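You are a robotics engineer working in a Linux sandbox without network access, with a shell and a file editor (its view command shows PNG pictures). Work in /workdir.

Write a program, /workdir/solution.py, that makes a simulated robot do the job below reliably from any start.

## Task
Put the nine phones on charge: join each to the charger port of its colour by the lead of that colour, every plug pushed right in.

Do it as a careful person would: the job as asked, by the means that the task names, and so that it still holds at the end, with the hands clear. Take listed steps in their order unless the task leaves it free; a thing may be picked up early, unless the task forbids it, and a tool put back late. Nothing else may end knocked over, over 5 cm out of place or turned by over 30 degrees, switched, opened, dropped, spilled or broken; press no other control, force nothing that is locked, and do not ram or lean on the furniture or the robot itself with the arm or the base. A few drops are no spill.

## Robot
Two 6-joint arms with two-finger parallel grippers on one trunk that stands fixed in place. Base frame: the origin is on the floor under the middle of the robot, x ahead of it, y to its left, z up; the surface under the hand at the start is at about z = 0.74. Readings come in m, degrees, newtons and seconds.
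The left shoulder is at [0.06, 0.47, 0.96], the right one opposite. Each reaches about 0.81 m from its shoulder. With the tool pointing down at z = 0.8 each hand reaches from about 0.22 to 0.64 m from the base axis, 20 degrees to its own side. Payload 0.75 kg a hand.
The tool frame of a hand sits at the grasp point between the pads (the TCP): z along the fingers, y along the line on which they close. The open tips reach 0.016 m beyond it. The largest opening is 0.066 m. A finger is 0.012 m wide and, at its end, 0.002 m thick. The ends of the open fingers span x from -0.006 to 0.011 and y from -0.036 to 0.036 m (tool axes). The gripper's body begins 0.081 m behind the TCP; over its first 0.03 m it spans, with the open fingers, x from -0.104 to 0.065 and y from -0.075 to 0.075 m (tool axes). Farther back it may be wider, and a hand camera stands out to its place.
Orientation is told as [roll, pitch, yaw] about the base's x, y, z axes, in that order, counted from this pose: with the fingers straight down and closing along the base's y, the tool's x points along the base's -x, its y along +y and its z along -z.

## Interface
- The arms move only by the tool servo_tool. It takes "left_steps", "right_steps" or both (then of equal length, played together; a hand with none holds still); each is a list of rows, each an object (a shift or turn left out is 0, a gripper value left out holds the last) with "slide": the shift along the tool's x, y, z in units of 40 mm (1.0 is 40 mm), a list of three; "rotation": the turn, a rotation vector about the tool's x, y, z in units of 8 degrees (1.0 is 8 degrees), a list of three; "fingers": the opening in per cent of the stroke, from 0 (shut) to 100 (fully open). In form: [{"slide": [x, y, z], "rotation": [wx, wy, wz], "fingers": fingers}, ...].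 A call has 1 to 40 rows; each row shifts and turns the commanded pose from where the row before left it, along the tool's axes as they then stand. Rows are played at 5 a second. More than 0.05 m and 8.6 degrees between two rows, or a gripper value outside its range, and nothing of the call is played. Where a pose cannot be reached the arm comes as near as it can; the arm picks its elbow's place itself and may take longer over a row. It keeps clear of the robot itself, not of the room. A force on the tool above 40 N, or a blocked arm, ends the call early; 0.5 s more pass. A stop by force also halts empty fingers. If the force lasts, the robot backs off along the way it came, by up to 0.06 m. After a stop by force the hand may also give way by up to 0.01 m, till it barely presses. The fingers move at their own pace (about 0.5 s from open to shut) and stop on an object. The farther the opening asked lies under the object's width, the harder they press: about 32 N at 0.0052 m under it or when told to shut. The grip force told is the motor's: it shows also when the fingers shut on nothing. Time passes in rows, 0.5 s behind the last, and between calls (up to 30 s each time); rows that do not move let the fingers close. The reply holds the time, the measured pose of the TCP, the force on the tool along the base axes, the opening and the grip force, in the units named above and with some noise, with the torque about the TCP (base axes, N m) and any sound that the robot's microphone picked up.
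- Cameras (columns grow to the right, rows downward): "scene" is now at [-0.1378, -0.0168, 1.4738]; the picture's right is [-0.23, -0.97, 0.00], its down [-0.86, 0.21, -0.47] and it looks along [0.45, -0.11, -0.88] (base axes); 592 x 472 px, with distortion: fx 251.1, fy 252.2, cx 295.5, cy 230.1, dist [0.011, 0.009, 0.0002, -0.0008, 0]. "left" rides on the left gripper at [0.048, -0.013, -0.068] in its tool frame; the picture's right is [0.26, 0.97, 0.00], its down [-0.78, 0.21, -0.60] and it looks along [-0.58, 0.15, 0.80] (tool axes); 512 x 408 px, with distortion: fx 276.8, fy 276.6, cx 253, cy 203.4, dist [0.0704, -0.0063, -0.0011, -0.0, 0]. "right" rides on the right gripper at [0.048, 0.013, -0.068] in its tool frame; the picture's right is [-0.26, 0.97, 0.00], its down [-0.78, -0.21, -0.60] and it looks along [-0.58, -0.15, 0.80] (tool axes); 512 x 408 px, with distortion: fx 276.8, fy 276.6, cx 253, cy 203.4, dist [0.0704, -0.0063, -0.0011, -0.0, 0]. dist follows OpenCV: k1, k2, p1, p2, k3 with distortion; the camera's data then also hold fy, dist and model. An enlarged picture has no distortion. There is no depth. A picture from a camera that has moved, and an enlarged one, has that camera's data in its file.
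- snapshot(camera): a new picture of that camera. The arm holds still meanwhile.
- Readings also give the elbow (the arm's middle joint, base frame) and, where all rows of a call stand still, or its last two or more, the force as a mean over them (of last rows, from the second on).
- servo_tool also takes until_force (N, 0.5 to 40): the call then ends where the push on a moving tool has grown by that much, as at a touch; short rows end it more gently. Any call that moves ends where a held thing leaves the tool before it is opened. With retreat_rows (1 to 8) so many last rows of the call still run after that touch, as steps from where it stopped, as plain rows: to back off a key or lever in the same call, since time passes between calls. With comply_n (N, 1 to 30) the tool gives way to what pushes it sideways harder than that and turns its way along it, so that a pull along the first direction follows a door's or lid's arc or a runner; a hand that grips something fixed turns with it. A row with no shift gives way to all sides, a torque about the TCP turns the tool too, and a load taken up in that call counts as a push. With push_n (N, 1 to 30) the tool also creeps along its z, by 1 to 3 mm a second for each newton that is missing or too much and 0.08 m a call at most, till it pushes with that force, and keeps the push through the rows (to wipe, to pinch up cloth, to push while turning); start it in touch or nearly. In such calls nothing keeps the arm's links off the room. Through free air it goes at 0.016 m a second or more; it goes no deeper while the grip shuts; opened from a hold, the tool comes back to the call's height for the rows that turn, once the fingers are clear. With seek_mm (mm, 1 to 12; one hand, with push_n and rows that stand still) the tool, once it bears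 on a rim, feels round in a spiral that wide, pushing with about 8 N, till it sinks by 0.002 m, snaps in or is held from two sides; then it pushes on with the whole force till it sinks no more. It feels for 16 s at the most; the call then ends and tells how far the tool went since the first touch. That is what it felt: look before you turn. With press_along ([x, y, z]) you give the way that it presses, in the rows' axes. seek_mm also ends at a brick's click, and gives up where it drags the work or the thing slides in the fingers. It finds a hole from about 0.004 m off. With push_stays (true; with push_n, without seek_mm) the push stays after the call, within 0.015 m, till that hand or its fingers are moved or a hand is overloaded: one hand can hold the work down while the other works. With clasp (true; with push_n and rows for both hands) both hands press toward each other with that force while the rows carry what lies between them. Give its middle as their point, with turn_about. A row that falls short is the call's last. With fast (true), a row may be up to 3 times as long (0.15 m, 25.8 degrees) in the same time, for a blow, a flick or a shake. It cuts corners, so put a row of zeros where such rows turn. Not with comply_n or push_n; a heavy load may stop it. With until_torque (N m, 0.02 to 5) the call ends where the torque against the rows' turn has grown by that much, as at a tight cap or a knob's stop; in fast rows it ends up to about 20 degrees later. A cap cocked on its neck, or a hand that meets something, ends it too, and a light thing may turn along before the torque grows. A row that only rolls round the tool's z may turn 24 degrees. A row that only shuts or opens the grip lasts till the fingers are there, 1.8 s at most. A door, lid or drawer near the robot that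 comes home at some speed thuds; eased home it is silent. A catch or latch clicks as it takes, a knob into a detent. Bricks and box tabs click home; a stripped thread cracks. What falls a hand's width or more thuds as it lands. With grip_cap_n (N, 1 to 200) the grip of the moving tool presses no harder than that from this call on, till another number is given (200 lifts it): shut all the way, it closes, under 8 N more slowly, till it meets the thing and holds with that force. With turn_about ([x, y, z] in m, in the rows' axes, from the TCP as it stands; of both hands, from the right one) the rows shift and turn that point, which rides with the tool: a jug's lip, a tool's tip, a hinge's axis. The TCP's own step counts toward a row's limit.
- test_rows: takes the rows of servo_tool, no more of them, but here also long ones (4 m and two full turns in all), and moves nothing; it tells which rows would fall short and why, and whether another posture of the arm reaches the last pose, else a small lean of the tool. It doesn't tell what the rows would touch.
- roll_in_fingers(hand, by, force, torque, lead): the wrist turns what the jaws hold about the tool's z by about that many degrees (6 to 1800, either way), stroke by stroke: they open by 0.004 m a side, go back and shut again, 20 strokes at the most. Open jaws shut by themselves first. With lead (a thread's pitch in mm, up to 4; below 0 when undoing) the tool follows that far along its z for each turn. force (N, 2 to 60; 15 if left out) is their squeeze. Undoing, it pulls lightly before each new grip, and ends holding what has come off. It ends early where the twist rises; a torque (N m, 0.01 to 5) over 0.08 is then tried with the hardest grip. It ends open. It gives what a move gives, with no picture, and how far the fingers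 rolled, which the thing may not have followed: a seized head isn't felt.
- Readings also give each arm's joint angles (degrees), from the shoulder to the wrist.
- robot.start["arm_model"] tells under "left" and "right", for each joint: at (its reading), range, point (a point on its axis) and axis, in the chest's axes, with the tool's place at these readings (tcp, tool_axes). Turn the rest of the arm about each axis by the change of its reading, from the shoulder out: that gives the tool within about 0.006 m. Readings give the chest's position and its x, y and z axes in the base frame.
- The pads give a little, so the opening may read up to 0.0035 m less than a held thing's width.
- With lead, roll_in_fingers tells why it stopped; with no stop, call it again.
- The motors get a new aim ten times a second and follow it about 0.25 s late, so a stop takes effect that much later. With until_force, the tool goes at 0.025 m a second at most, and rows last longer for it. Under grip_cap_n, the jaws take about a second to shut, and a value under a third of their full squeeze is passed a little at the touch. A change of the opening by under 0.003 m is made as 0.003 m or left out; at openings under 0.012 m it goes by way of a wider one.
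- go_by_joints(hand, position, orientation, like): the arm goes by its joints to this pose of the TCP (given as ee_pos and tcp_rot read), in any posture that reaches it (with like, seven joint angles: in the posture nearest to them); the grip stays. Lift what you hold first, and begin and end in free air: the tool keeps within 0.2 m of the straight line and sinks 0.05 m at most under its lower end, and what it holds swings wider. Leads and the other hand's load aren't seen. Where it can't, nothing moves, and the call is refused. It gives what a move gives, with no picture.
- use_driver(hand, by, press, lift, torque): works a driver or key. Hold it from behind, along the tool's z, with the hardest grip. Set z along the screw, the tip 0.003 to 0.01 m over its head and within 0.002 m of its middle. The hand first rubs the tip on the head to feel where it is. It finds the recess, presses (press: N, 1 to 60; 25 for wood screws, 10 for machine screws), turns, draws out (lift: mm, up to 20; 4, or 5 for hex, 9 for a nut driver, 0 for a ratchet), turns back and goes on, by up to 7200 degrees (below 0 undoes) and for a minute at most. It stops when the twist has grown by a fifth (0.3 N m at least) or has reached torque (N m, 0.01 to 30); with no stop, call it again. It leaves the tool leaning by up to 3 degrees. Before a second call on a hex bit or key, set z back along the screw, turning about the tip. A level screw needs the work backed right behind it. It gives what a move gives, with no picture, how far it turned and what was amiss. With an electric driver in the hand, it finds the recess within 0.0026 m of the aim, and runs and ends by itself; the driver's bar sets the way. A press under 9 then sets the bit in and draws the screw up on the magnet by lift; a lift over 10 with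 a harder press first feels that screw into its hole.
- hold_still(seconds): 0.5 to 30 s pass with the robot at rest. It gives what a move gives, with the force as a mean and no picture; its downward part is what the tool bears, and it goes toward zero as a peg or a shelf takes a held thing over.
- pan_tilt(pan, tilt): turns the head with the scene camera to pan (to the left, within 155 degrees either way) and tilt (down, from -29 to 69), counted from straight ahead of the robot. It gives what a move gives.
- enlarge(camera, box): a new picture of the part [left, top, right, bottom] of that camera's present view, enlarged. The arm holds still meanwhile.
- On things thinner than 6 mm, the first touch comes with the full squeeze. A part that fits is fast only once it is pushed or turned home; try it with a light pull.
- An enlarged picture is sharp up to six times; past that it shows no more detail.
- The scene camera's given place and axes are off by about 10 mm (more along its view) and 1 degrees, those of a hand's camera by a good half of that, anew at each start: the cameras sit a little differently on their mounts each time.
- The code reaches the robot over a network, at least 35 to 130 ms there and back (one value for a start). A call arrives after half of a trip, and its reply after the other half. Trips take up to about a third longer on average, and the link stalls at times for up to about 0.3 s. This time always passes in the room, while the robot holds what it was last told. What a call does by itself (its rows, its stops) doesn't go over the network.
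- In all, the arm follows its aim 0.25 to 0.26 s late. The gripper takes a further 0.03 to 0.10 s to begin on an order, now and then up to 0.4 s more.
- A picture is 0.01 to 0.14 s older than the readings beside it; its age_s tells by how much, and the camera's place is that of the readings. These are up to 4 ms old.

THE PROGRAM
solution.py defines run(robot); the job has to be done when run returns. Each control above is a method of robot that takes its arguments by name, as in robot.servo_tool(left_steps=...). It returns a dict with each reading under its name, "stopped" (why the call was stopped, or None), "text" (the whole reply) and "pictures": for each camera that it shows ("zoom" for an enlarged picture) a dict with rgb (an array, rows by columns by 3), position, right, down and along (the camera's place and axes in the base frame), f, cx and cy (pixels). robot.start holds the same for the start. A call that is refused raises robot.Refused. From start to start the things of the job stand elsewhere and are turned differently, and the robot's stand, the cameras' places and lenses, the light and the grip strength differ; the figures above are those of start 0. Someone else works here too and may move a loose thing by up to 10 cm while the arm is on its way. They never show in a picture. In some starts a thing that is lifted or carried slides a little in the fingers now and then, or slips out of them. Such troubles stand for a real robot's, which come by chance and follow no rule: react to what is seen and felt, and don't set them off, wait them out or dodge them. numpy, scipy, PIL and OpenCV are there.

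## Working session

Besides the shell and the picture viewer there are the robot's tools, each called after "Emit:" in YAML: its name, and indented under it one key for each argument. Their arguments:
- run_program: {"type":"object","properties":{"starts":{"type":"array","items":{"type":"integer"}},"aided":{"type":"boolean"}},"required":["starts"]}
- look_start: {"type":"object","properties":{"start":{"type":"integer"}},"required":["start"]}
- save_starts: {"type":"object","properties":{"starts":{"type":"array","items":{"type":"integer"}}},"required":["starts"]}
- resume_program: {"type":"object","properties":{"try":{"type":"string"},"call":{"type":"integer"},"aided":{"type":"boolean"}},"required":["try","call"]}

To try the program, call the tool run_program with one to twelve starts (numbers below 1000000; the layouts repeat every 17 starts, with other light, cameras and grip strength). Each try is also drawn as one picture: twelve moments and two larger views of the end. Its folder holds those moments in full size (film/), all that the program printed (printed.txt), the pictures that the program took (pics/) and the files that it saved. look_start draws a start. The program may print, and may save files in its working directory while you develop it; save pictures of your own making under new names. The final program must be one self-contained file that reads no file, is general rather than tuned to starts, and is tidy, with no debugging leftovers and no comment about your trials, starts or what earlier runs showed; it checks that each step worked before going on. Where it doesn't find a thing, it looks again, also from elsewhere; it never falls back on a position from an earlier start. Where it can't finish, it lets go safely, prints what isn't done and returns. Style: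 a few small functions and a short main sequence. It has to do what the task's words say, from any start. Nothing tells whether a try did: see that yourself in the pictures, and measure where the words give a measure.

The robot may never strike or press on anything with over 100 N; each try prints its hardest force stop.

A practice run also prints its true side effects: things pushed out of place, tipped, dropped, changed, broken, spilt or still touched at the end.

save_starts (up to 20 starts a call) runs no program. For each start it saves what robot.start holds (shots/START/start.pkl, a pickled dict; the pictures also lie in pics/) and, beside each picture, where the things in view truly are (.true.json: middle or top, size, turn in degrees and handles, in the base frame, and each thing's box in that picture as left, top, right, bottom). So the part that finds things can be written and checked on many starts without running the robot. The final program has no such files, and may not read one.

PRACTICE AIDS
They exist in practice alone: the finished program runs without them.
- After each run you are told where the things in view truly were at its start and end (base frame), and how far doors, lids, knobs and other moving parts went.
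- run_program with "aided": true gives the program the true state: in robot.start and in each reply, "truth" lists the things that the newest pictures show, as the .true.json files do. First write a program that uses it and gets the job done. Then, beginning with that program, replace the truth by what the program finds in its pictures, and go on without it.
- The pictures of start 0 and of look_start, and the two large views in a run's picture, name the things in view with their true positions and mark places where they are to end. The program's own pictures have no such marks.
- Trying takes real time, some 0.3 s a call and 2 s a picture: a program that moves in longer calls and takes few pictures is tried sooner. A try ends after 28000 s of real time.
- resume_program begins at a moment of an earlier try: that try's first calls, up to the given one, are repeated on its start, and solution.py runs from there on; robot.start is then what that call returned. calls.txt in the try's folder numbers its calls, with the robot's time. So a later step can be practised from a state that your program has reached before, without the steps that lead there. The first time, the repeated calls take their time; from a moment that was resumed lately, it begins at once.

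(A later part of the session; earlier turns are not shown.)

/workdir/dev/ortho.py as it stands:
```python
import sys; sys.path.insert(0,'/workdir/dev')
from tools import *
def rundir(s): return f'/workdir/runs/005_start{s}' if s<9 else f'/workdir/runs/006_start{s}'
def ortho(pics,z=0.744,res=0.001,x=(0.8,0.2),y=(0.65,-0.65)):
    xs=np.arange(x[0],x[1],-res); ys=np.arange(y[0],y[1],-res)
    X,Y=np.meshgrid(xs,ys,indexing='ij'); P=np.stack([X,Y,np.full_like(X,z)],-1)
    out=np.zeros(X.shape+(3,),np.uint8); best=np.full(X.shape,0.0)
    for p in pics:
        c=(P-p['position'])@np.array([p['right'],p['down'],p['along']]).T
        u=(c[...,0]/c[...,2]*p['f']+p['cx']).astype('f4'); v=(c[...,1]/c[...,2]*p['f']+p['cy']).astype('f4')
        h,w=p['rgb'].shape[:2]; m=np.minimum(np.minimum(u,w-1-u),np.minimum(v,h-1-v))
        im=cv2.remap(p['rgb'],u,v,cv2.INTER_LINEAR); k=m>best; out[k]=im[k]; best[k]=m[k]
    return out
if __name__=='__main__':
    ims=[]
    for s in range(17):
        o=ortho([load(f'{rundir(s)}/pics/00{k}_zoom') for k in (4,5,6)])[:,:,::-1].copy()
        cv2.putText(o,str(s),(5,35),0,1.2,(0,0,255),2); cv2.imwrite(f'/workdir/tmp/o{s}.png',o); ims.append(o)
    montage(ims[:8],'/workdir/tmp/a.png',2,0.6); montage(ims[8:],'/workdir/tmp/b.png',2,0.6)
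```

View /workdir/tmp/a.png

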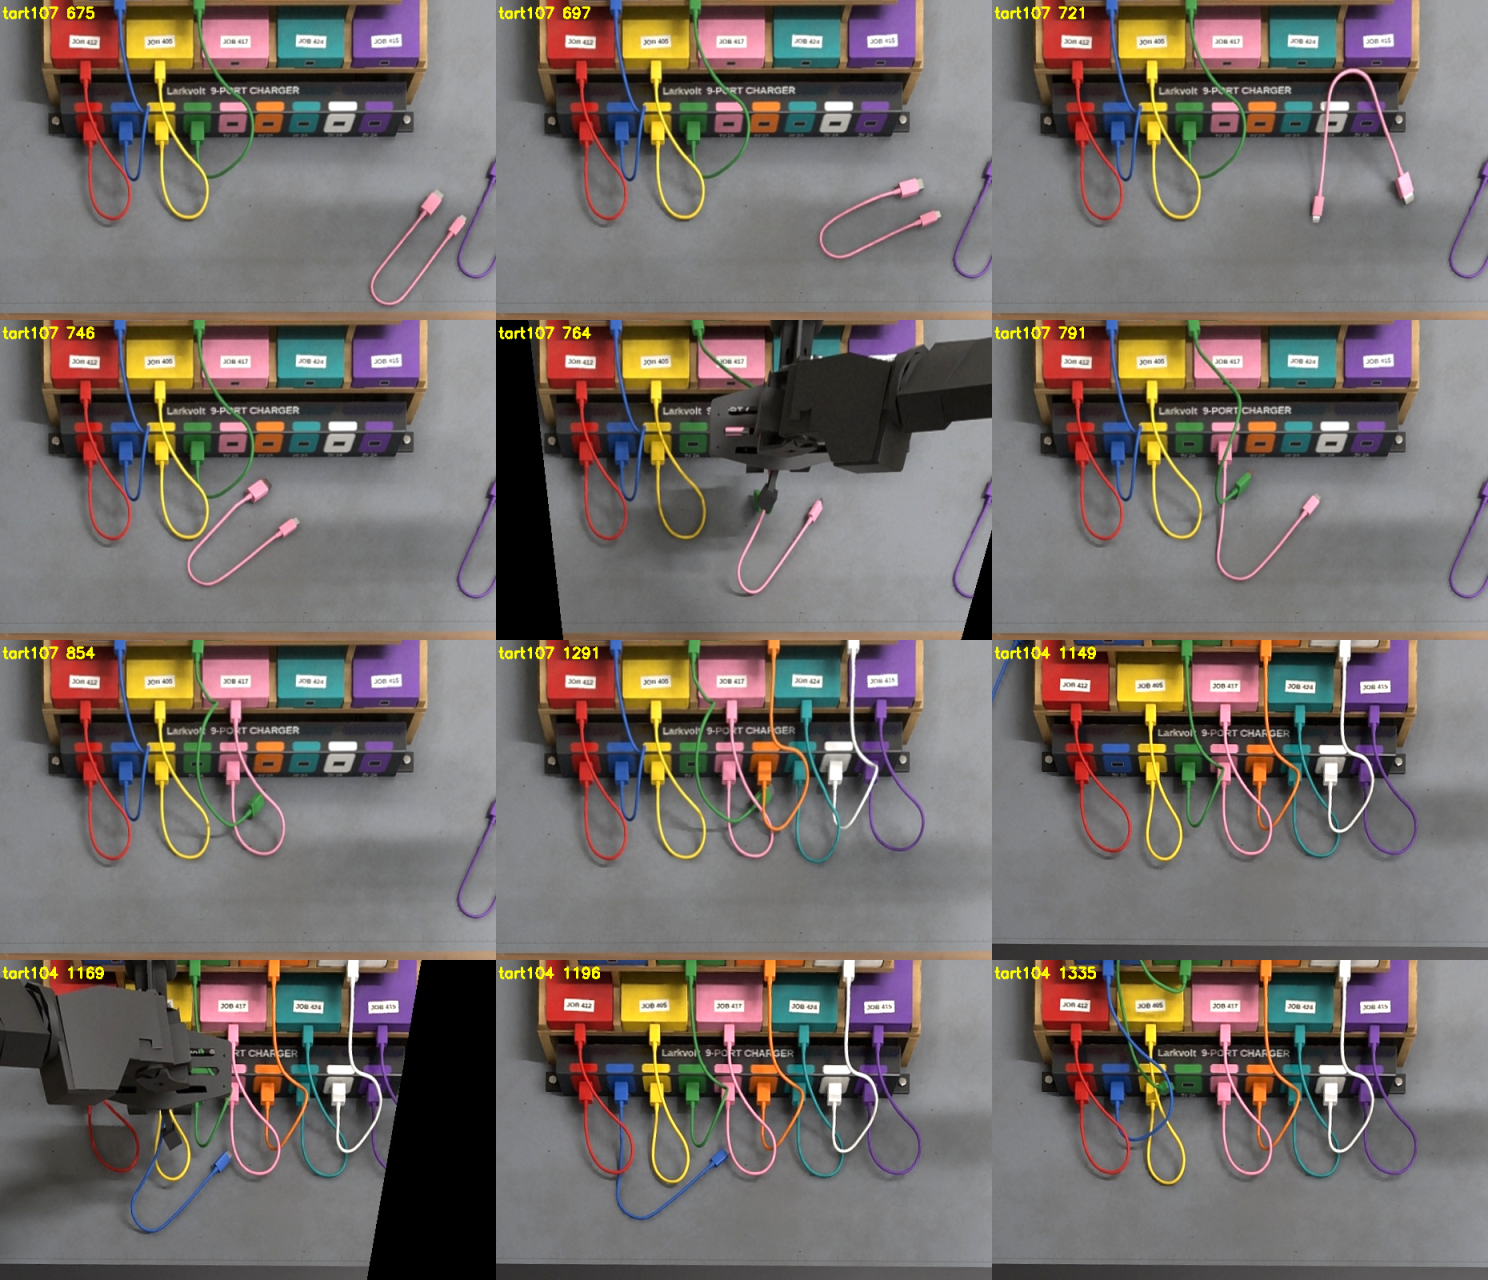

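```bash
cd /workdir; for r in 030 036 037 038; do for d in runs/${r}_start*; do echo "$d: $(grep -c 'heard.*snap' $d/log.txt) snaps; pops: $(grep 'heard.*pop' $d/log.txt | cut -c1-70 | tr '\n' ';')"; done; done; cat dev/ed.py; cat dev/sum.sh; cat dev/mock.py
```

```text
runs/030_start77: 18 snaps; pops: 
runs/030_start78: 6 snaps; pops: 
runs/030_start82: 18 snaps; pops: 
runs/030_start85: 18 snaps; pops: 
runs/036_start100: 18 snaps; pops: 
runs/036_start95: 18 snaps; pops: 
runs/036_start96: 18 snaps; pops: 
runs/036_start99: 13 snaps; pops: 
runs/037_start106: 18 snaps; pops: 
runs/037_start115: 19 snaps; pops: 802   TEXT 898.7 heard: pop;
runs/037_start118: 18 snaps; pops: 
runs/037_start99: 18 snaps; pops: 
runs/038_start103: 18 snaps; pops: 
runs/038_start104: 19 snaps; pops: 1231   TEXT 1382.9 heard: snap, pop;1235   TEXT 1387.7 heard: pop;
runs/038_start107: 18 snaps; pops: 761   TEXT 923.9 heard: pop;
runs/038_start110: 19 snaps; pops: 307   TEXT 410.0 heard: pop;
def sub(path, old, new, count=1):
    path='/workdir/src/'+path
    s=open(path).read(); assert old in s, (path, old); open(path,'w').write(s.replace(old,new,count))
def cut(path, a, b, new):
    path='/workdir/src/'+path
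    s=open(path).read(); i=s.index(a); j=s.index(b,i) if b else len(s); open(path,'w').write(s[:i]+new+s[j:])
#!/bin/bash
# sum.sh RUN : one line per lead with troubles
for d in /workdir/runs/$1_start*; do echo "== $(basename $d) $(grep -h ' real ' $d/log.txt)"; grep -E "JOIN|TROUBLE|pop|STOPPED|MISSED|GONE|CROSSED|DROP|AJAR| IN |SHORT|ABORT|Traceback|relay" $d/log.txt | sed -E 's/ IN .*/ IN/; s/^[0-9]+ +IN/+/; s/^[0-9]+ MISSED.*/m/; s/=== JOIN ([a-z]+) .*/\1:/; s/TROUBLE the/!/; s/ plug//; s/^[0-9]+ relay ([a-z]+) .*cable.*/(\1*)/; s/^[0-9]+ relay ([a-z]+) .*/(\1)/; /arm was stopped/d; s/DROP ([a-z_]+) ([a-z]+) .*/DROP-\1-\2/' | cut -c1-90 | tr '\n' ' ' | sed 's/  */ /g'; echo; done
"""kinematic mock of the whole job on the saved surveys"""
import sys, pickle, json, time
import lib; from lib import *
from tools import load
from ortho import rundir
np.set_printoptions(precision=2,suppress=True,linewidth=200)
VERB='-v' in sys.argv
def test(s, seed=0):
    rng=np.random.default_rng(s+100*seed); out=[]
    lib.say=lambda *a: (out.append(' '.join(map(str,a))), VERB and print(*a))
    start=pickle.load(open(f'/workdir/shots/{s}/start.pkl','rb'))
    class R: Refused=KeyError
    R.start=start
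    shots=[load(f'{rundir(s)}/pics/00{k}_zoom') for k in (4,5,6)]
    c=Camera(None,'scene',shots[1]); c.balance(Picture(shots[1],camera_pose(shots[1]),c.grey),grid(np.arange(.3,.42,.004),np.arange(-.2,.2,.004),TABLE))
    S=Scene.__new__(Scene); S.tile=lambda y: Picture(shots[TILES.index(y)],camera_pose(shots[TILES.index(y)]),c.grey)
    S.station=find_station([S.tile(y) for y in TILES],(.3,-.5),(.7,.5))[1]; S.survey(set())
    P={k:S.plugs(k,[LARGE,SMALL]) for k in range(9)}
    truth={t['name']:t for t in json.load(open(f'/workdir/shots/{s}/pics/000_scene.true.json'))['things']}
    d=np.median([np.array(truth[NAMES[k]+' large plug']['centre'])-apply(S.station@P[k][LARGE],LARGE.middle) for k in range(9) if NAMES[k]+' large plug' in truth and LARGE in P[k]],0)
    station=frame(S.station[:3,3]+d*[1,1,0])
    S.survey=lambda *a: None; S.shows_right_of=lambda *a: True; R.hold_still=lambda **k: None; S.plugs=lambda k,kinds: {a:b for a,b in P[k].items() if a in kinds}
    st=dict(t=0,room=1,relays=0,ins=[])
    def play(self,path,opening=None):
        st['t']+=.2*len(self.rows(path))+.65
        for q in path:
            T=self.chain.forward(q-self.lead(0))[0]
            r=min(clearance(apply(inv(self.station)@T,GRIPPER[np.abs(GRIPPER[:,1])>.02]),STATION),clearance(apply(T,GRIPPER),FOOT)) if self.station is not None else 1
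            if r<.003: st.setdefault('where',{}).setdefault((sys._getframe(2).f_code.co_name,sys._getframe(3).f_code.co_name,self.side,self.kind and self.kind.name,self.lean,'foot' if clearance(apply(T,GRIPPER),FOOT)<.003 else 'st'),((inv(self.station)@T)[:3,3]*1e3).round().tolist()+[round(r*1e3,1)])
            st['room']=min(r,st['room'])
        self.aim=path[-1]; self.q=self.goal
        if opening is not None: self.width=opening if opening else st['kind'].width-.0012
    if not hasattr(Arm,'read0'): Arm.read0=Arm.read
    Arm.read=lambda self,r: r and self.read0(r)
    Hand.play=play; Hand.learn=lambda *a:None; Hand.anchor=lambda *a:None
    Hand.fingers=lambda self,o:(play(self,[self.aim]*5,o))
    Hand.look=lambda *a:None
    def spot(self,colour,kind,guess): st['kind']=kind; st['colour']=colour; return self.station@P[colour][kind]
    Hand.spot=spot; lib.fit_plug=lambda pic,c,k,b,*a,**kw:(b[0],1); Hand.measure=lambda s,c,k,p,*a:(p,1)
    def top_view(self,m,reach):
        st['kind']=CABLE; V=R(); V.points=np.tile(m,(30,1)); V.labels=np.full(30,st['colour']); return V
    Hand.top_view=top_view
    def pick_cable(self,colour,*a): st['colour']=colour; PICKC(self,colour,*a)
    Hand.pick_cable=pick_cable
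    Hand.sight_port=lambda self,c,port,*a: port
    def paint(k,x,y):
        S.leads[S.leads==k]=-1; m=np.zeros(S.leads.shape,np.uint8)
        pts=S.view.index([[x+.005,y,0],[x-.135,y,0],[x-.135,y-.04,0],[x-.02,y-.075,0]])[:,::-1].astype(np.int32)
        cv2.polylines(m,[pts],False,1,4); S.leads[m>0]=k
    def set_down(self,place,old=SETDOWN):
        kind,k=self.kind,st['colour']; old(self,place); st['relays']+=1
        x,y=place[:2,3]
        if (k,LARGE) in J.seats: P[k][SMALL]=place; return
        x,y=(x,y)-BEND[:2]*(kind is CABLE); P[k]={LARGE:lying(LARGE,x,y),SMALL:lying(SMALL,x-.025,y-.07)@frame(turn=-.5*Z)}; paint(k,x,y)
    Hand.set_down=set_down
    def press(self,port,aim):
        for f in FORCES[:5]: self.push(self.pose_for(port,8*X),X,f)
        k=st['colour']; y=port_place(k,LARGE)[1,3]
        lean=np.degrees(np.arctan2(self.pose[0,2],-self.pose[2,2])); st['ins'].append('%s%d/%d'%(self.side[0],round(lean),self.aside(k)))
        if self.kind is LARGE: P[k][SMALL]=lying(SMALL,-.065,y-.08-self.aside(k)*MM*.9)@frame(turn=-.75*Z)
        S.leads[S.leads==k]=-1
        return True
    Hand.press=lambda *a:(press(*a),0)
    J=Job.__new__(Job); J.left,J.right=J.hands=[Hand(R,x) for x in ('left','right')]
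    J.seats,J.known,J.snags,J.scene,J.patience={},{},Counter(),S,40; J.pops=0; J.robot=R
    for h in J.hands: h.station=station.copy(); h.chain.offsets=rad(rng.normal(size=6)*[.4,.4,.4,3,1.5,2.5]); h.park()
    t0=time.time()
    J.attempt(J.sort_leads)
    for k in range(9): J.attempt(J.join,k)
    print(s,station[:2,3],'seated',len(J.seats),'relays',st['relays'],'t %d cpu %d room %.0f'%(st['t'],time.time()-t0,st['room']*1e3),' '.join(st['ins']))
    print('    ',' '.join(o.split()[1]+'*'*('cable' in o) for o in out if o.startswith('relay')), [o for o in out if 'TROUB' in o][:3], st.get('where'))
SETDOWN=Hand.set_down; PICKC=Hand.pick_cable
for s in [int(a) for a in sys.argv[1:] if a[0]!='-'] or range(17): test(s)
```

```bash
cd /workdir; sed -n '/^79[0-9] /,/^83[0-9] /p' runs/037_start115/log.txt | cut -c1-170 | head -70; grep -n -B14 -A14 'heard: pop' runs/038_start110/log.txt | cut -c1-170
```

```text
792    fit 0.84 [-0.62  0.01  0.19  0.28  0.38 -0.4 ]
796    at grip [ 0.11  0.57 -0.25  0.03  0.07  0.02] [-5.4, -5.3, 4.1]
799    pull 5 [8.08 0.29 0.16] 0
800    pull 9 [7.91 0.06 0.01] 0
801    pull 13 [ 5.05 -0.14  0.04] 0
802   TEXT 898.7 heard: pop
802    pull 17 [-29.76  21.37  -5.99] 1
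811    held 1.0 [ 0.43  0.01 -0.08  0.12 -0.29 -0.16] 0.0148
811    viewpoint (-20, 0, 0) 6.0
813    port 0.99 0.93 [-1.31 -0.36  0.6   0.15  0.09 -0.01] nose [-17.77  -0.42  -0.18]
813    viewpoint (-13, 0, 0) 6.0
815    port 1.0 0.93 [-1.58  0.28  0.84  0.18  0.09 -0.02] nose [-11.04  -0.13  -0.67]
819      gap 4 [-3.52  0.42  0.56]
820      gap 2 [-2.43  0.68 -0.54]
821      gap 0 [-0.29  1.36  0.29]
822      gap 0 [-1.42 -0.34 -1.12]
823      gap 0 [-0.5   0.31  0.28]
824    press 5 [1.58 0.47 0.04] [-12.6, -7.7, 3.6] 0
825    press 9 [2.27 0.52 0.03] [-12.8, -4.5, 3.0] 0
826    press 13 [4.09 0.34 0.47] [-20.0, -8.4, 3.5] 0
827    press 17 [4.73 0.32 0.19] [-24.4, -10.1, 1.8] 0
828   TEXT 926.4 heard: snap
828    press 21 [ 8.75 -0.29  0.59] [-20.7, -4.2, -1.6] 1
829    IN [ 8.48 -0.18  0.61] [-0.3  0. ] -0.5
832    fit 0.92 [-0.23  0.55 -0.3   0.05 -0.87 -0.27]
106-285    fit 0.21 [ 1.3   1.43 -1.93 -0.76 20.8  -6.01]
107-285    spot 0.49 [ 2.09 -1.4  -1.93]
108-287    fit 0.23 [ 0.57  0.47 -1.31 -1.22 21.06 -6.82]
109-287    spot 0.49 [ 1.46 -1.44 -1.31]
110-287 TROUBLE the red small plug is not where it was
111-288 === JOIN red 383.9 271.9
112-293 locate red {'small plug': (array([ -6.72, 181.74]), 6)}
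113-293 TROUBLE no grip fits
114-294 === JOIN red 393.8 271.9
115-297    fit 1.0 [-0.15 -0.1  -0.78 -0.01  0.48  0.25]
116-301    at grip [0.15 0.35 0.75 0.11 0.03 0.12] [-0.9, 1.9, 2.6]
117-304    pull 5 [ 8.34  0.31 -1.36] 0
118-305    pull 9 [ 8.35  0.36 -1.22] 0
119-306    pull 13 [ 7.22  0.34 -1.32] 0
120:307   TEXT 410.0 heard: pop
121-307    pull 17 [-32.47 -28.21  -4.68] 1
122-316    held 1.0 [ 0.28 -0.01  0.77  0.    0.06  0.15] 0.0148
123-316    viewpoint (-20, -2, 0) 6.0
124-318    port 1.0 0.93 [-0.85  0.03  0.29  0.1   0.03 -0.  ] nose [-18.68  -1.8   -1.88]
125-318    viewpoint (-13, -2, -2) 6.0
126-320    port 1.0 0.93 [-0.71 -0.34  0.39  0.08  0.04 -0.  ] nose [-13.41  -4.01  -2.82]
127-324      gap 4 [-4.98 -1.02  0.97]
128-325      gap 2 [-2.55 -1.57  0.71]
129-326      gap 0 [-0.55 -1.58  0.93]
130-327      gap 0 [-0.34 -1.54  1.03]
131-328      gap 0 [-0.45 -0.75  0.89]
132-329    press 5 [ 1.78 -1.03  0.74] [-11.8, 10.1, 2.0] 0
133-330    press 9 [ 2.38 -1.28  0.81] [-13.4, 8.3, 2.2] 0
134-331    press 13 [ 4.31 -1.25  0.86] [-19.3, 11.6, 4.2] 0
```

```bash
cd /workdir; grep -n -B32 '^796 ' runs/037_start115/log.txt | cut -c1-170; grep -h -A1 ' IN ' runs/03[0678]_start*/log.txt | grep fit | sed -E 's/\[ */[/' | awk '{print $3, $4}' | tr -d '[' | sort -k2 -n | awk 'NR<=12 || NR%20==0'
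```

```text
370-746    fit 1.0 [ 1.25 -0.07 -1.12 -4.11  0.96 -0.91]
371-746    spot 0.9 [-5.75 10.89 -1.12]
372-746   pick right 20 [  56.04 -482.3   -18.1 ] [-4.06  1.16 -6.41]
373-748    fit 1.0 [ 0.4  -0.41  0.84 -0.07  0.4  -0.02]
374-751    at grip [-0.98 -0.95  0.3   0.09  0.06  0.1 ] [-6.1, -0.3, 1.8]
375-759    held 0.94 [ 0.34  0.06 -0.21  0.5  -0.8   0.13] 0.0148
376-759    viewpoint (-20, 0, 0) 6.0
377-761    port 0.98 0.88 [-1.24 -0.81 -0.2   0.16  0.08 -0.01] nose [-17.83   0.38  -0.38]
378-761    viewpoint (-13, 0, 0) 6.0
379-763    port 0.99 0.93 [-1.5   0.22  1.34  0.18  0.06 -0.02] nose [-11.29   0.61  -1.18]
380-767      gap 4 [-2.96 -0.42  0.98]
381-768      gap 2 [-2.37  0.72  0.57]
382-769      gap 0 [-0.46 -0.42  0.35]
383-770    press 5 [1.54 0.23 0.3 ] [-8.6, -4.2, 0.2] 0
384-771    press 9 [2.34 0.33 0.4 ] [-14.7, -7.8, 0.3] 0
385-772    press 13 [3.72 0.19 0.36] [-19.7, -7.4, -1.3] 0
386-773    press 17 [4.8  0.09 0.24] [-21.7, -7.9, 0.7] 0
387-774    press 21 [5.43 0.3  0.29] [-23.2, -8.1, 0.0] 0
388-775   TEXT 873.2 heard: snap
389-775    press 25 [ 9.58 -0.13  0.33] [-27.0, -10.9, 1.9] 1
390-776    IN [9.26 0.01 0.29] [-0.3  0. ] 0.3
391-779    fit 0.75 [-0.99  0.4  -0.14  0.39 -0.31 -0.31]
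392-783 locate teal {'small plug': (array([  -7.62, -201.64]), -42)}
393-783 TROUBLE no grip fits
394-783 === JOIN teal 653.6 880.5
395-786 locate teal {'small plug': (array([  -7.62, -201.64]), -42)}
396-786 TROUBLE no grip fits
397-786 === JOIN teal 653.6 880.5
398-789 locate teal {'small plug': (array([  -7.62, -201.64]), -42)}
399-789 TROUBLE no grip fits
400-789 === JOIN teal 653.6 880.5
401-792    fit 0.84 [-0.62  0.01  0.19  0.28  0.38 -0.4 ]
402:796    at grip [ 0.11  0.57 -0.25  0.03  0.07  0.02] [-5.4, -5.3, 4.1]
0.55 -6.76
0.66 -3.05
0.91 -3.01
0.9 -2.9
0.97 -2.77
0.92 -2.76
0.92 -2.47
0.93 -2.4
0.94 -2.36
0.88 -2.34
0.96 -2.32
0.97 -2.31
0.83 -2.01
0.99 -1.61
0.96 -1.38
0.98 -1.26
0.82 -1.11
0.96 -0.96
0.99 -0.85
0.86 -0.7
0.89 -0.57
0.99 -0.47
0.96 -0.32
0.86 -0.19
0.99 0.08
```

```bash
cd /workdir; grep -B3 -A6 'fit 0.55 \[-6.76' runs/03[0678]_start*/log.txt | cut -c1-170; grep -c AJAR runs/03[0678]_start*/log.txt | tr '\n' ' '; cat src/d_vision.py
```

```text
runs/038_start103/log.txt-1188   TEXT 1311.2 heard: snap
runs/038_start103/log.txt-1188    press 21 [6.94 0.25 4.05] [-25.0, -7.0, 1.7] 1
runs/038_start103/log.txt-1189    IN [ 6.38 -0.67  3.98] [-0.3  0. ] -0.1
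runs/038_start103/log.txt:1192    fit 0.55 [-6.76  1.64  4.61  0.56 -0.69  0.26]
runs/038_start103/log.txt-1197 real 2738 cpu 104
runs/030_start77/log.txt:0 runs/030_start78/log.txt:0 runs/030_start82/log.txt:0 runs/030_start85/log.txt:0 runs/036_start100/log.txt:0 runs/036_start95/log.txt:0 runs/036_start96/log.txt:0 runs/036_start99/log.txt:0 runs/037_start106/log.txt:0 runs/037_start115/log.txt:0 runs/037_start118/log.txt:0 runs/037_start99/log.txt:0 runs/038_start103/log.txt:0 runs/038_start104/log.txt:0 runs/038_start107/log.txt:0 runs/038_start110/log.txt:0 
# ---------------------------------------------------------------- pictures

class Picture:
    def __init__(self, shot, pose, grey):
        self.rgb = shot["rgb"].astype(np.float32) / np.float32(grey)
        self.place(pose)
        self.focal, self.centre = shot["f"], np.array([shot["cx"], shot["cy"]])
        self.size = np.array(self.rgb.shape[1::-1])
        self.call = shot.get('call') #DBG

    def place(self, pose):
        self.pose, self.eye, self.into_camera = pose, pose[:3, 3], inv(pose)

    def project(self, points):
        local = apply(self.into_camera, points)
        return local[..., :2] / np.maximum(local[..., 2:], 1e-3) * self.focal + self.centre

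    def border(self, pixels):
        """How far inside the picture the pixels lie."""
        return np.minimum(pixels, self.size - 1 - pixels).min(-1)

    def pixels_per_mm(self, point):
        return self.focal * MM / norm(point - self.eye)


def camera_pose(shot):
    return frame_from_axes(shot["position"], [shot["right"], shot["down"], shot["along"]])


class Camera:
    def __init__(self, robot, name, shot):
        self.robot, self.name = robot, name
        self.raw = Picture(shot, np.eye(4), 1)
        self.grey = np.full(3, 100.0)

    def enlarge(self, pose, points):
        """An enlarged picture that takes in these points, the camera being at about this pose."""
        pixels = self.raw.project(apply(inv(pose), points))
        size = self.raw.size
        low, high = np.clip(pixels.min(0), 0, size), np.clip(pixels.max(0), 0, size)
        half = size / 2 * np.clip(((high - low) / size).max(), 1 / 6, 1)
        middle = np.clip((low + high) / 2, half, size - half)
        box = np.r_[middle - half, middle + half].round().astype(int).tolist()
        shot = self.robot.enlarge(camera=self.name, box=box)["pictures"]["zoom"]
        return Picture(shot, camera_pose(shot), self.grey)

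    def balance(self, picture, points):
        """Take the colour of the mat at these points for grey."""
        pixels = picture.project(points)
        u, v = pixels[picture.border(pixels) > 0].astype(int).T
        self.grey = self.grey * np.median(picture.rgb[v, u], axis=0)


def resample(image, pixels):
    pixels = pixels.astype(np.float32)
    return cv2.remap(image, pixels[..., 0], pixels[..., 1], cv2.INTER_LINEAR, borderMode=cv2.BORDER_REPLICATE)


def tinted(rgb, colour):
    """How much of that colour each pixel has: 1 for the plain colour, 0 for grey or, with white, for black."""
    if colour == WHITE:
        return rgb.min(2) / np.float32(TINTS[WHITE].min())
    hue = TINTS[colour] - TINTS[colour].mean()
    other = np.cross(hue, np.ones(3) / np.sqrt(3))
    return (rgb @ np.float32(hue) - np.abs(rgb @ np.float32(other))) / np.float32(hue @ hue)


def name_colours(rgb):
    """For each pixel the index of its tint, or -1; glare may have added white to a lead's colour."""
    light = norm(rgb, axis=2) / np.sqrt(3) + 1e-6
    labels, best = np.full(light.shape, -1), np.full(light.shape, np.cos(rad(10)))
    for colour, tint in enumerate(TINTS):
        for glare in (0, 0.35, 0.8) if colour != WOOD else (0,):
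            shade = tint + glare
            likeness = rgb @ np.float32(shade / norm(shade)) / (light * np.sqrt(3))
            better = (likeness > best) & (light > (0.4 * norm(shade) if glare else 0.2))
            labels[better], best[better] = colour, likeness[better]
    around = cv2.medianBlur(np.clip(light * 80, 0, 255).astype(np.uint8), 51) / 80
    labels[(labels == WHITE) & (light < np.maximum(1.45 * around, 0.85))] = -1
    return labels


class TopView:
    """Pictures laid on a level plane at one pixel a millimetre, each pixel named by its colour."""

    def __init__(self, pictures, low, high, z):
        self.points = grid(np.arange(low[0], high[0], MM), np.arange(low[1], high[1], MM), z)
        self.eye = pictures[0].eye
        self.rgb = np.zeros(self.points.shape, np.float32)
        depth = np.zeros(self.points.shape[:2])
        for picture in pictures:
            pixels = picture.project(self.points)
            smooth = cv2.GaussianBlur(picture.rgb, (0, 0), 0.4 * max(1, picture.pixels_per_mm(self.points.mean((0, 1)))))
            better = picture.border(pixels) > depth
            self.rgb[better], depth[better] = resample(smooth, pixels)[better], picture.border(pixels)[better]
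        self.seen = depth > 0
        self.labels = name_colours(self.rgb)

    def index(self, points):
        return (np.asarray(points) - self.points[0, 0])[..., :2] / MM

    def shadow(self, bodies):
        """What these convex bodies hide."""
        mask = np.zeros(self.labels.shape, np.uint8)
        for body in bodies:
            rays = body - self.eye
            flat = self.eye + rays * (self.points[0, 0, 2] - self.eye[2]) / np.minimum(rays[:, 2:], -MM)
            cv2.fillConvexPoly(mask, cv2.convexHull(self.index(flat)[:, ::-1].round().astype(np.int32)), 1)
        return mask > 0


# ---------------------------------------------------------------- fitting outlines

def hull_samples(picture, pose, corners, spacing):
    """Points along the outline of a convex body, with their outward normals in the picture."""
    pixels = picture.project(apply(pose, corners))
    ring = cv2.convexHull(pixels.astype(np.float32), returnPoints=False)[:, 0]
    return line_samples(picture, pose, corners[np.r_[ring, ring[0]]], pixels.mean(0), spacing)


def line_samples(picture, pose, corners, inside, spacing):
    pixels = picture.project(apply(pose, corners))
    edges = np.diff(pixels, axis=0)
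    lengths = norm(edges, axis=1) + 1e-9
    normals = edges[:, ::-1] * [1, -1] / lengths[:, None]
    normals *= np.sign(((pixels[:-1] - inside) * normals).sum(1))[:, None]
    ends = np.cumsum(lengths)
    stations = np.arange(spacing / 2, ends[-1], spacing)
    edge = np.searchsorted(ends, stations)
    back = ((ends[edge] - stations) / lengths[edge])[:, None]
    return corners[edge] * back + corners[edge + 1] * (1 - back), normals[edge]


def gaps(picture, points, covers):
    """By how many pixels each point lies clear of the convex covers."""
    hulls = [cv2.convexHull(picture.project(cover).astype(np.float32)) for cover in covers]
    return np.array([min([-cv2.pointPolygonTest(hull, pixel, True) for hull in hulls], default=np.inf)
                     for pixel in picture.project(points).tolist()])


def uncovered(picture, points, covers, clearance):
    return (picture.border(picture.project(points)) > 3) & (gaps(picture, points, covers) > clearance)


def find_edges(image, pixels, normals, reach):
    """Along each normal, where a grey image falls most steeply or a coloured one changes most, and by how much."""
    steps = np.linspace(-reach, reach, 21)
    lines = pixels[:, None] + steps[:, None] * normals[:, None]
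    sideways = normals[:, None, ::-1] * [1.5, -1.5]
    smooth = cv2.GaussianBlur(image, (0, 0), max(0.8, reach / 10))
    slope = np.gradient(sum(resample(smooth, lines + k * sideways) for k in (-1, 0, 1)), axis=1)
    fall = norm(slope, axis=2) if image.ndim == 3 else np.maximum(-slope, 0)
    peak = (fall * np.exp(-(steps / reach) ** 2)).argmax(1)
    top = fall[np.arange(len(fall)), peak]
    weight = np.maximum(fall - top[:, None] / 2, 1e-9) * (np.abs(np.arange(21) - peak[:, None]) <= 4)
    return weight @ steps / weight.sum(1), top


def fit_outline(picture, image, outline, expected, spread, reaches):
    """Move a pose till its outline lies on the image's edges; returns it with the share of the outline that does.

    `spread` tells how far, along its own axes, the pose may lie from the expected one; `reaches` are in mm."""
    pose, share = expected, 0.0
    for reach in reaches:
        points, normals = outline(pose)
        if len(points) < 8:
            return pose, 0.0
        scale = picture.pixels_per_mm(apply(pose, points.mean(0)))
        reach = max(reach * scale, 3)
        pixels = picture.project(apply(pose, points))
        offsets, strength = find_edges(image, pixels, normals, reach)
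        trust = np.minimum(1, strength / (np.percentile(strength, 70) / 2 + 1e-9)) ** 2
        jacobian = np.array([((picture.project(apply(pose @ frame(e[:3], e[3:]), points)) - pixels) * normals).sum(1)
                             for e in 1e-5 * np.eye(6)]).T / 1e-5
        drift, step, noise = difference(expected, pose), np.zeros(6), max(0.7, reach / 8)
        for tolerance in (6, 3, 1.5, 1, 1):
            weight = trust / (1 + ((jacobian @ step - offsets) / (tolerance * noise)) ** 2) ** 2 / (3 * noise) ** 2
            step = np.linalg.solve(jacobian.T @ (jacobian * weight[:, None]) + np.diag(1 / spread ** 2),
                                   jacobian.T @ (weight * offsets) - drift / spread ** 2)
        pose = pose @ frame(step[:3], step[3:])
        share = np.mean((np.abs(jacobian @ step - offsets) < max(0.7, 0.07 * scale)) & (trust > 0.1))
    note('fit', pic=picture.call, px=picture.project(apply(pose, points)), found=pixels + offsets[:, None] * normals, share=share) #DBG
    return pose, share


def spread_of(millimetres, degrees):
    return np.r_[np.broadcast_to(millimetres, 3) * MM, rad(np.broadcast_to(degrees, 3))]


# ---------------------------------------------------------------- fingers

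def finger_corners(width, side, corners=FINGER):
    return (corners + width / 2 * Y) * [1, side, 1]


def finger_covers(tool, width, near):
    """Convex bodies that hide what the finger on the camera's side, its knuckle and the other finger hide."""
    finger = np.r_[FINGER, SHANK]
    return [apply(tool, finger_corners(width, side, part)) for side, part in ((near, finger), (near, KNUCKLE), (-near, finger))]


def finger_outline(picture, tool):
    parts = []
    for side in (1, -1):
        corners = finger_corners(picture.width, side)
        parts.append(line_samples(picture, tool, corners, picture.project(apply(tool, corners)).mean(0), 5))
    points, normals = map(np.vstack, zip(*parts))
    keep = uncovered(picture, apply(tool, points), [], 0)
    return points[keep], normals[keep]


def fit_fingers(pictures):
    """The tool's pose as pictures of two openings, placed in its frame, show it, and the share of the outline seen."""
    eye, axes = pictures[0].eye, pictures[0].pose[:3, :3]
    across = np.arange(-14, 14, 0.5) * MM
    shifts = grid(across, across, 0).reshape(-1, 3) @ axes.T + np.arange(-30, 31, 2)[:, None, None] * MM * eye / norm(eye)
    images, score = [-np.log(picture.rgb.max(2) + 0.2) for picture in pictures], 0
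    for picture, image in zip(pictures, images):
        scale, (points, normals) = picture.pixels_per_mm(0), finger_outline(picture, frame())
        slope = np.dstack(np.gradient(cv2.GaussianBlur(image, (0, 0), 0.35 * scale))[::-1]) * scale
        falls = [-(resample(slope, picture.project(points + layer[:, None])) * normals).sum(2) for layer in shifts]
        score = score + np.clip(np.array(falls) / 0.25, -0.5, 1).mean(2)
    tool = frame(shifts[np.unravel_index(score.argmax(), score.shape)])
    fits = [fit_outline(picture, image, partial(finger_outline, picture), tool, spread_of(10, 0.4), (1, 0.7, 0.5))
            for picture, image in zip(pictures, images)]
    say('   fingers', round(score.max() / len(fits), 2), tool[:3, 3] * 1e3, [(round(s, 2), p[:3, 3] * 1e3) for p, s in fits]) #DBG
    return between(fits[0][0], fits[-1][0], 0.3), score.max() / len(pictures)


# ---------------------------------------------------------------- plugs

def plug_template(kind, heading, sight):
    """What a plug that lies this way covers in a top view."""
    mask = np.zeros((64, 64), np.uint8)
    cable = kind.sleeve * [1, 0.7, 0.7] - 5 * MM * X
    for part in (kind.body, kind.sleeve, cable):
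        points = apply(frame(turn=heading * Z), part - kind.middle)
        flat = points[:, :2] - points[:, 2:] * sight[:2] / sight[2]
        hull = cv2.convexHull(np.round((flat[:, ::-1] / MM + 32) * 8).astype(np.int32))
        cv2.fillConvexPoly(mask, hull, 1, cv2.LINE_8, 3)
    return cv2.erode(mask, np.ones((2, 2), np.uint8)).astype(np.float32)


def station_bodies(station):
    return [apply(station, box_around((low + high) / 2, (high - low) / 2)) for low, high in STATION]


def thick_parts(mask, size):
    return cv2.morphologyEx(mask.astype(np.uint8), cv2.MORPH_OPEN, cv2.getStructuringElement(cv2.MORPH_ELLIPSE, (size, size)))


def find_plugs(view, colour, allowed):
    """Each blob of that colour, as {kind: (score, pose)}."""
    mask = (view.labels == colour) & allowed
    _, _, stats, centres = cv2.connectedComponentsWithStats(thick_parts(mask, 7))
    padded, blobs = np.pad(mask, 40).astype(np.float32), []
    for area, (column, row) in zip(stats[1:, 4], centres[1:].round().astype(int)):
        if not 60 < area < 1100:
            continue
        patch, sight, blob = padded[row:row + 80, column:column + 80], view.points[row, column] - view.eye, {}
        for kind in (LARGE, SMALL):
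            blob[kind] = 0, None
            for heading in rad(np.arange(-180, 180, 6)):
                template = plug_template(kind, heading, sight)
                hits = cv2.matchTemplate(patch, template, cv2.TM_CCORR)
                near = cv2.matchTemplate(patch, cv2.dilate(template, np.ones((7, 7), np.uint8)), cv2.TM_CCORR)
                _, score, _, (dc, dr) = cv2.minMaxLoc(hits / (template.sum() + near - hits))
                if score > blob[kind][0]:
                    middle = view.points[row, column] + np.array([dr - 8, dc - 8, 0]) * MM
                    blob[kind] = score, frame(middle, heading * Z) @ frame(-kind.middle)
        blobs.append(blob)
    return blobs


def best_plugs(blobs, kinds):
    """The blobs that best pass for plugs of these kinds, as {kind: pose}."""
    options = [{kind: blob[kind] for kind, blob in ((LARGE, a), (SMALL, b)) if blob and kind in kinds and blob[kind][0] > 0.55}
               for a in blobs + [None] for b in blobs + [None] if a is None or a is not b]
    best = max(options, key=lambda option: sum(score for score, _ in option.values()))
    return {kind: frame((0, 0, kind.height / 2 - 0.004)) @ pose for kind, (_, pose) in best.items()}


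def cable_places(view, mask):
    """Places on a lead's cable, its middle first; x runs along the cable, and its ends lie toward y."""
    points, plugs = view.points[mask], view.points[thick_parts(mask, 10) > 0]
    off_middle = [abs(norm(plugs - point, axis=1).min(initial=1) - 0.125) for point in points]
    for point in points[np.argsort(off_middle)[::30]]:
        near = points[norm(points - point, axis=1) < 12 * MM]
        _, (length, width, *_), (along, *_) = np.linalg.svd(np.vstack([near - near.mean(0), (0, 0, 0)]))
        if len(near) > 40 and width < 0.38 * length:
            along = along * np.sign(np.cross(along, points.mean(0) - point)[2])
            yield frame(near.mean(0) + (CABLE.height / 2 - 0.004) * Z, np.arctan2(along[1], along[0]) * Z)


def fit_plug(picture, colour, kind, begins, spread, held=False):
    """Fit a plug's body and sleeve, from one pose after the other till it fits well; a held plug hides the far finger.

    Left out are the flanks, which mirror what lies beside them, and the edges that the fingers' pads dent."""
    covers = picture.fingers[:-1] if held else picture.fingers

    def outline(pose):
        scale = picture.pixels_per_mm(pose[:3, 3])
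        parts = []
        for part, other in ((kind.body, kind.sleeve), (kind.sleeve, kind.body)):
            points, normals = hull_samples(picture, pose, part, 0.6 * scale)
            x, y, z = points.T
            flank = (z < kind.height / 2 - 2 * MM) & (x > 0.4 * MM - kind.length)
            dented = held & (np.abs(x + 10 * MM) < 7 * MM)
            keep = (x > -kind.length - 7.5 * MM) & ~((np.abs(y) > kind.width / 2 - 1.9 * MM) & (flank | dented))
            keep &= uncovered(picture, apply(pose, points), covers + [apply(pose, other)], 0.4 * scale)
            parts.append((points[keep], normals[keep]))
        return tuple(map(np.vstack, zip(*parts)))

    image = np.log(picture.rgb + 0.3) if colour == WHITE else tinted(picture.rgb, colour)
    best = begins[0], 0
    for begin in begins:
        best = max(best, fit_outline(picture, image, outline, begin, spread, (3, 2, 1.2, 0.7, 0.4, 0.3)), key=lambda fit: fit[1])
        if best[1] > 0.8:
            break
    return best


# ---------------------------------------------------------------- ports

def find_station(pictures, low, high):
    """The station's pose, from the lower edges of the nine coloured plates, and how much of them shows."""
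    view = TopView(pictures, low, high, TABLE + PORT_HEIGHT - PLATE)
    edge = np.r_[np.full((8, 30), -1 / 240), np.full((14, 30), 1 / 420)]
    plates = [cv2.filter2D((view.labels == colour).astype(np.float32), -1, edge, anchor=(15, 8)) for colour in range(9)]
    best = 0, frame()
    for heading in rad(np.arange(-25, 26)):
        steps = np.outer(4 - np.arange(9), [-np.sin(heading), np.cos(heading)]) * PITCH / MM
        score = sum(np.roll(plate, -step.round().astype(int), (0, 1)) for plate, step in zip(plates, steps)) / 9
        if score.max() > best[0]:
            best = score.max(), frame(view.points[np.unravel_index(score.argmax(), score.shape)] + PLATE * Z, heading * Z)
    return best


def find_port(picture, colour, kind, port, reach, covers, least=0.45):
    """The dark hole with a bright rim in that colour which lies within reach in the port's plane, or None."""
    cell, margin = 0.25 * MM, 32
    steps = np.arange(-margin - int(reach / cell), margin + int(reach / cell) + 1) * cell
    points = apply(port, steps[None, :, None] * Y + steps[:, None, None] * Z)
    pixels, hidden = picture.project(points), np.zeros(picture.rgb.shape[:2], np.uint8)
    for cover in covers:
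        cv2.fillConvexPoly(hidden, cv2.convexHull(picture.project(cover).round().astype(np.int32)), 1)
    patch, shown = resample(picture.rgb, pixels), (picture.border(pixels) > 0) & (resample(hidden, pixels) == 0)
    light = cv2.GaussianBlur(np.log(patch.min(2) + 0.15), (0, 0), 1)
    score, (across, up) = 0, (kind.port / cell).round().astype(int)
    for axis, half, window in ((0, up, (2 * across - 1, 1)), (1, across, (1, 2 * up - 1))):
        rise = cv2.blur(np.clip((np.roll(light, -1, axis) - np.roll(light, 1, axis)) / 0.4, -1, 1) * shown, window)
        score += (np.roll(rise, -half, axis) - np.roll(rise, half, axis)) / 4
    score = (score * (cv2.blur(tinted(patch, colour), (61, 41)) > 0.06))[margin:-margin, margin:-margin]
    best = points[margin:, margin:][np.unravel_index(score.argmax(), score.shape)]
    find_port.score = score.max() #DBG
    return shifted(port, best - port[:3, 3]) if score.max() > least else None


def fit_port(picture, kind, begin, spread, covers):
    """Fit the inner edge of a port's rim."""
    def outline(pose):
        scale = picture.pixels_per_mm(pose[:3, 3])
        points, normals = hull_samples(picture, pose, kind.rim, max(3, 0.5 * scale))
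        keep = uncovered(picture, apply(pose, points), covers, 0.7 * scale)
        return points[keep], normals[keep]

    return fit_outline(picture, -picture.rgb.min(2), outline, begin, spread, (1, 0.7, 0.5, 0.4))
```

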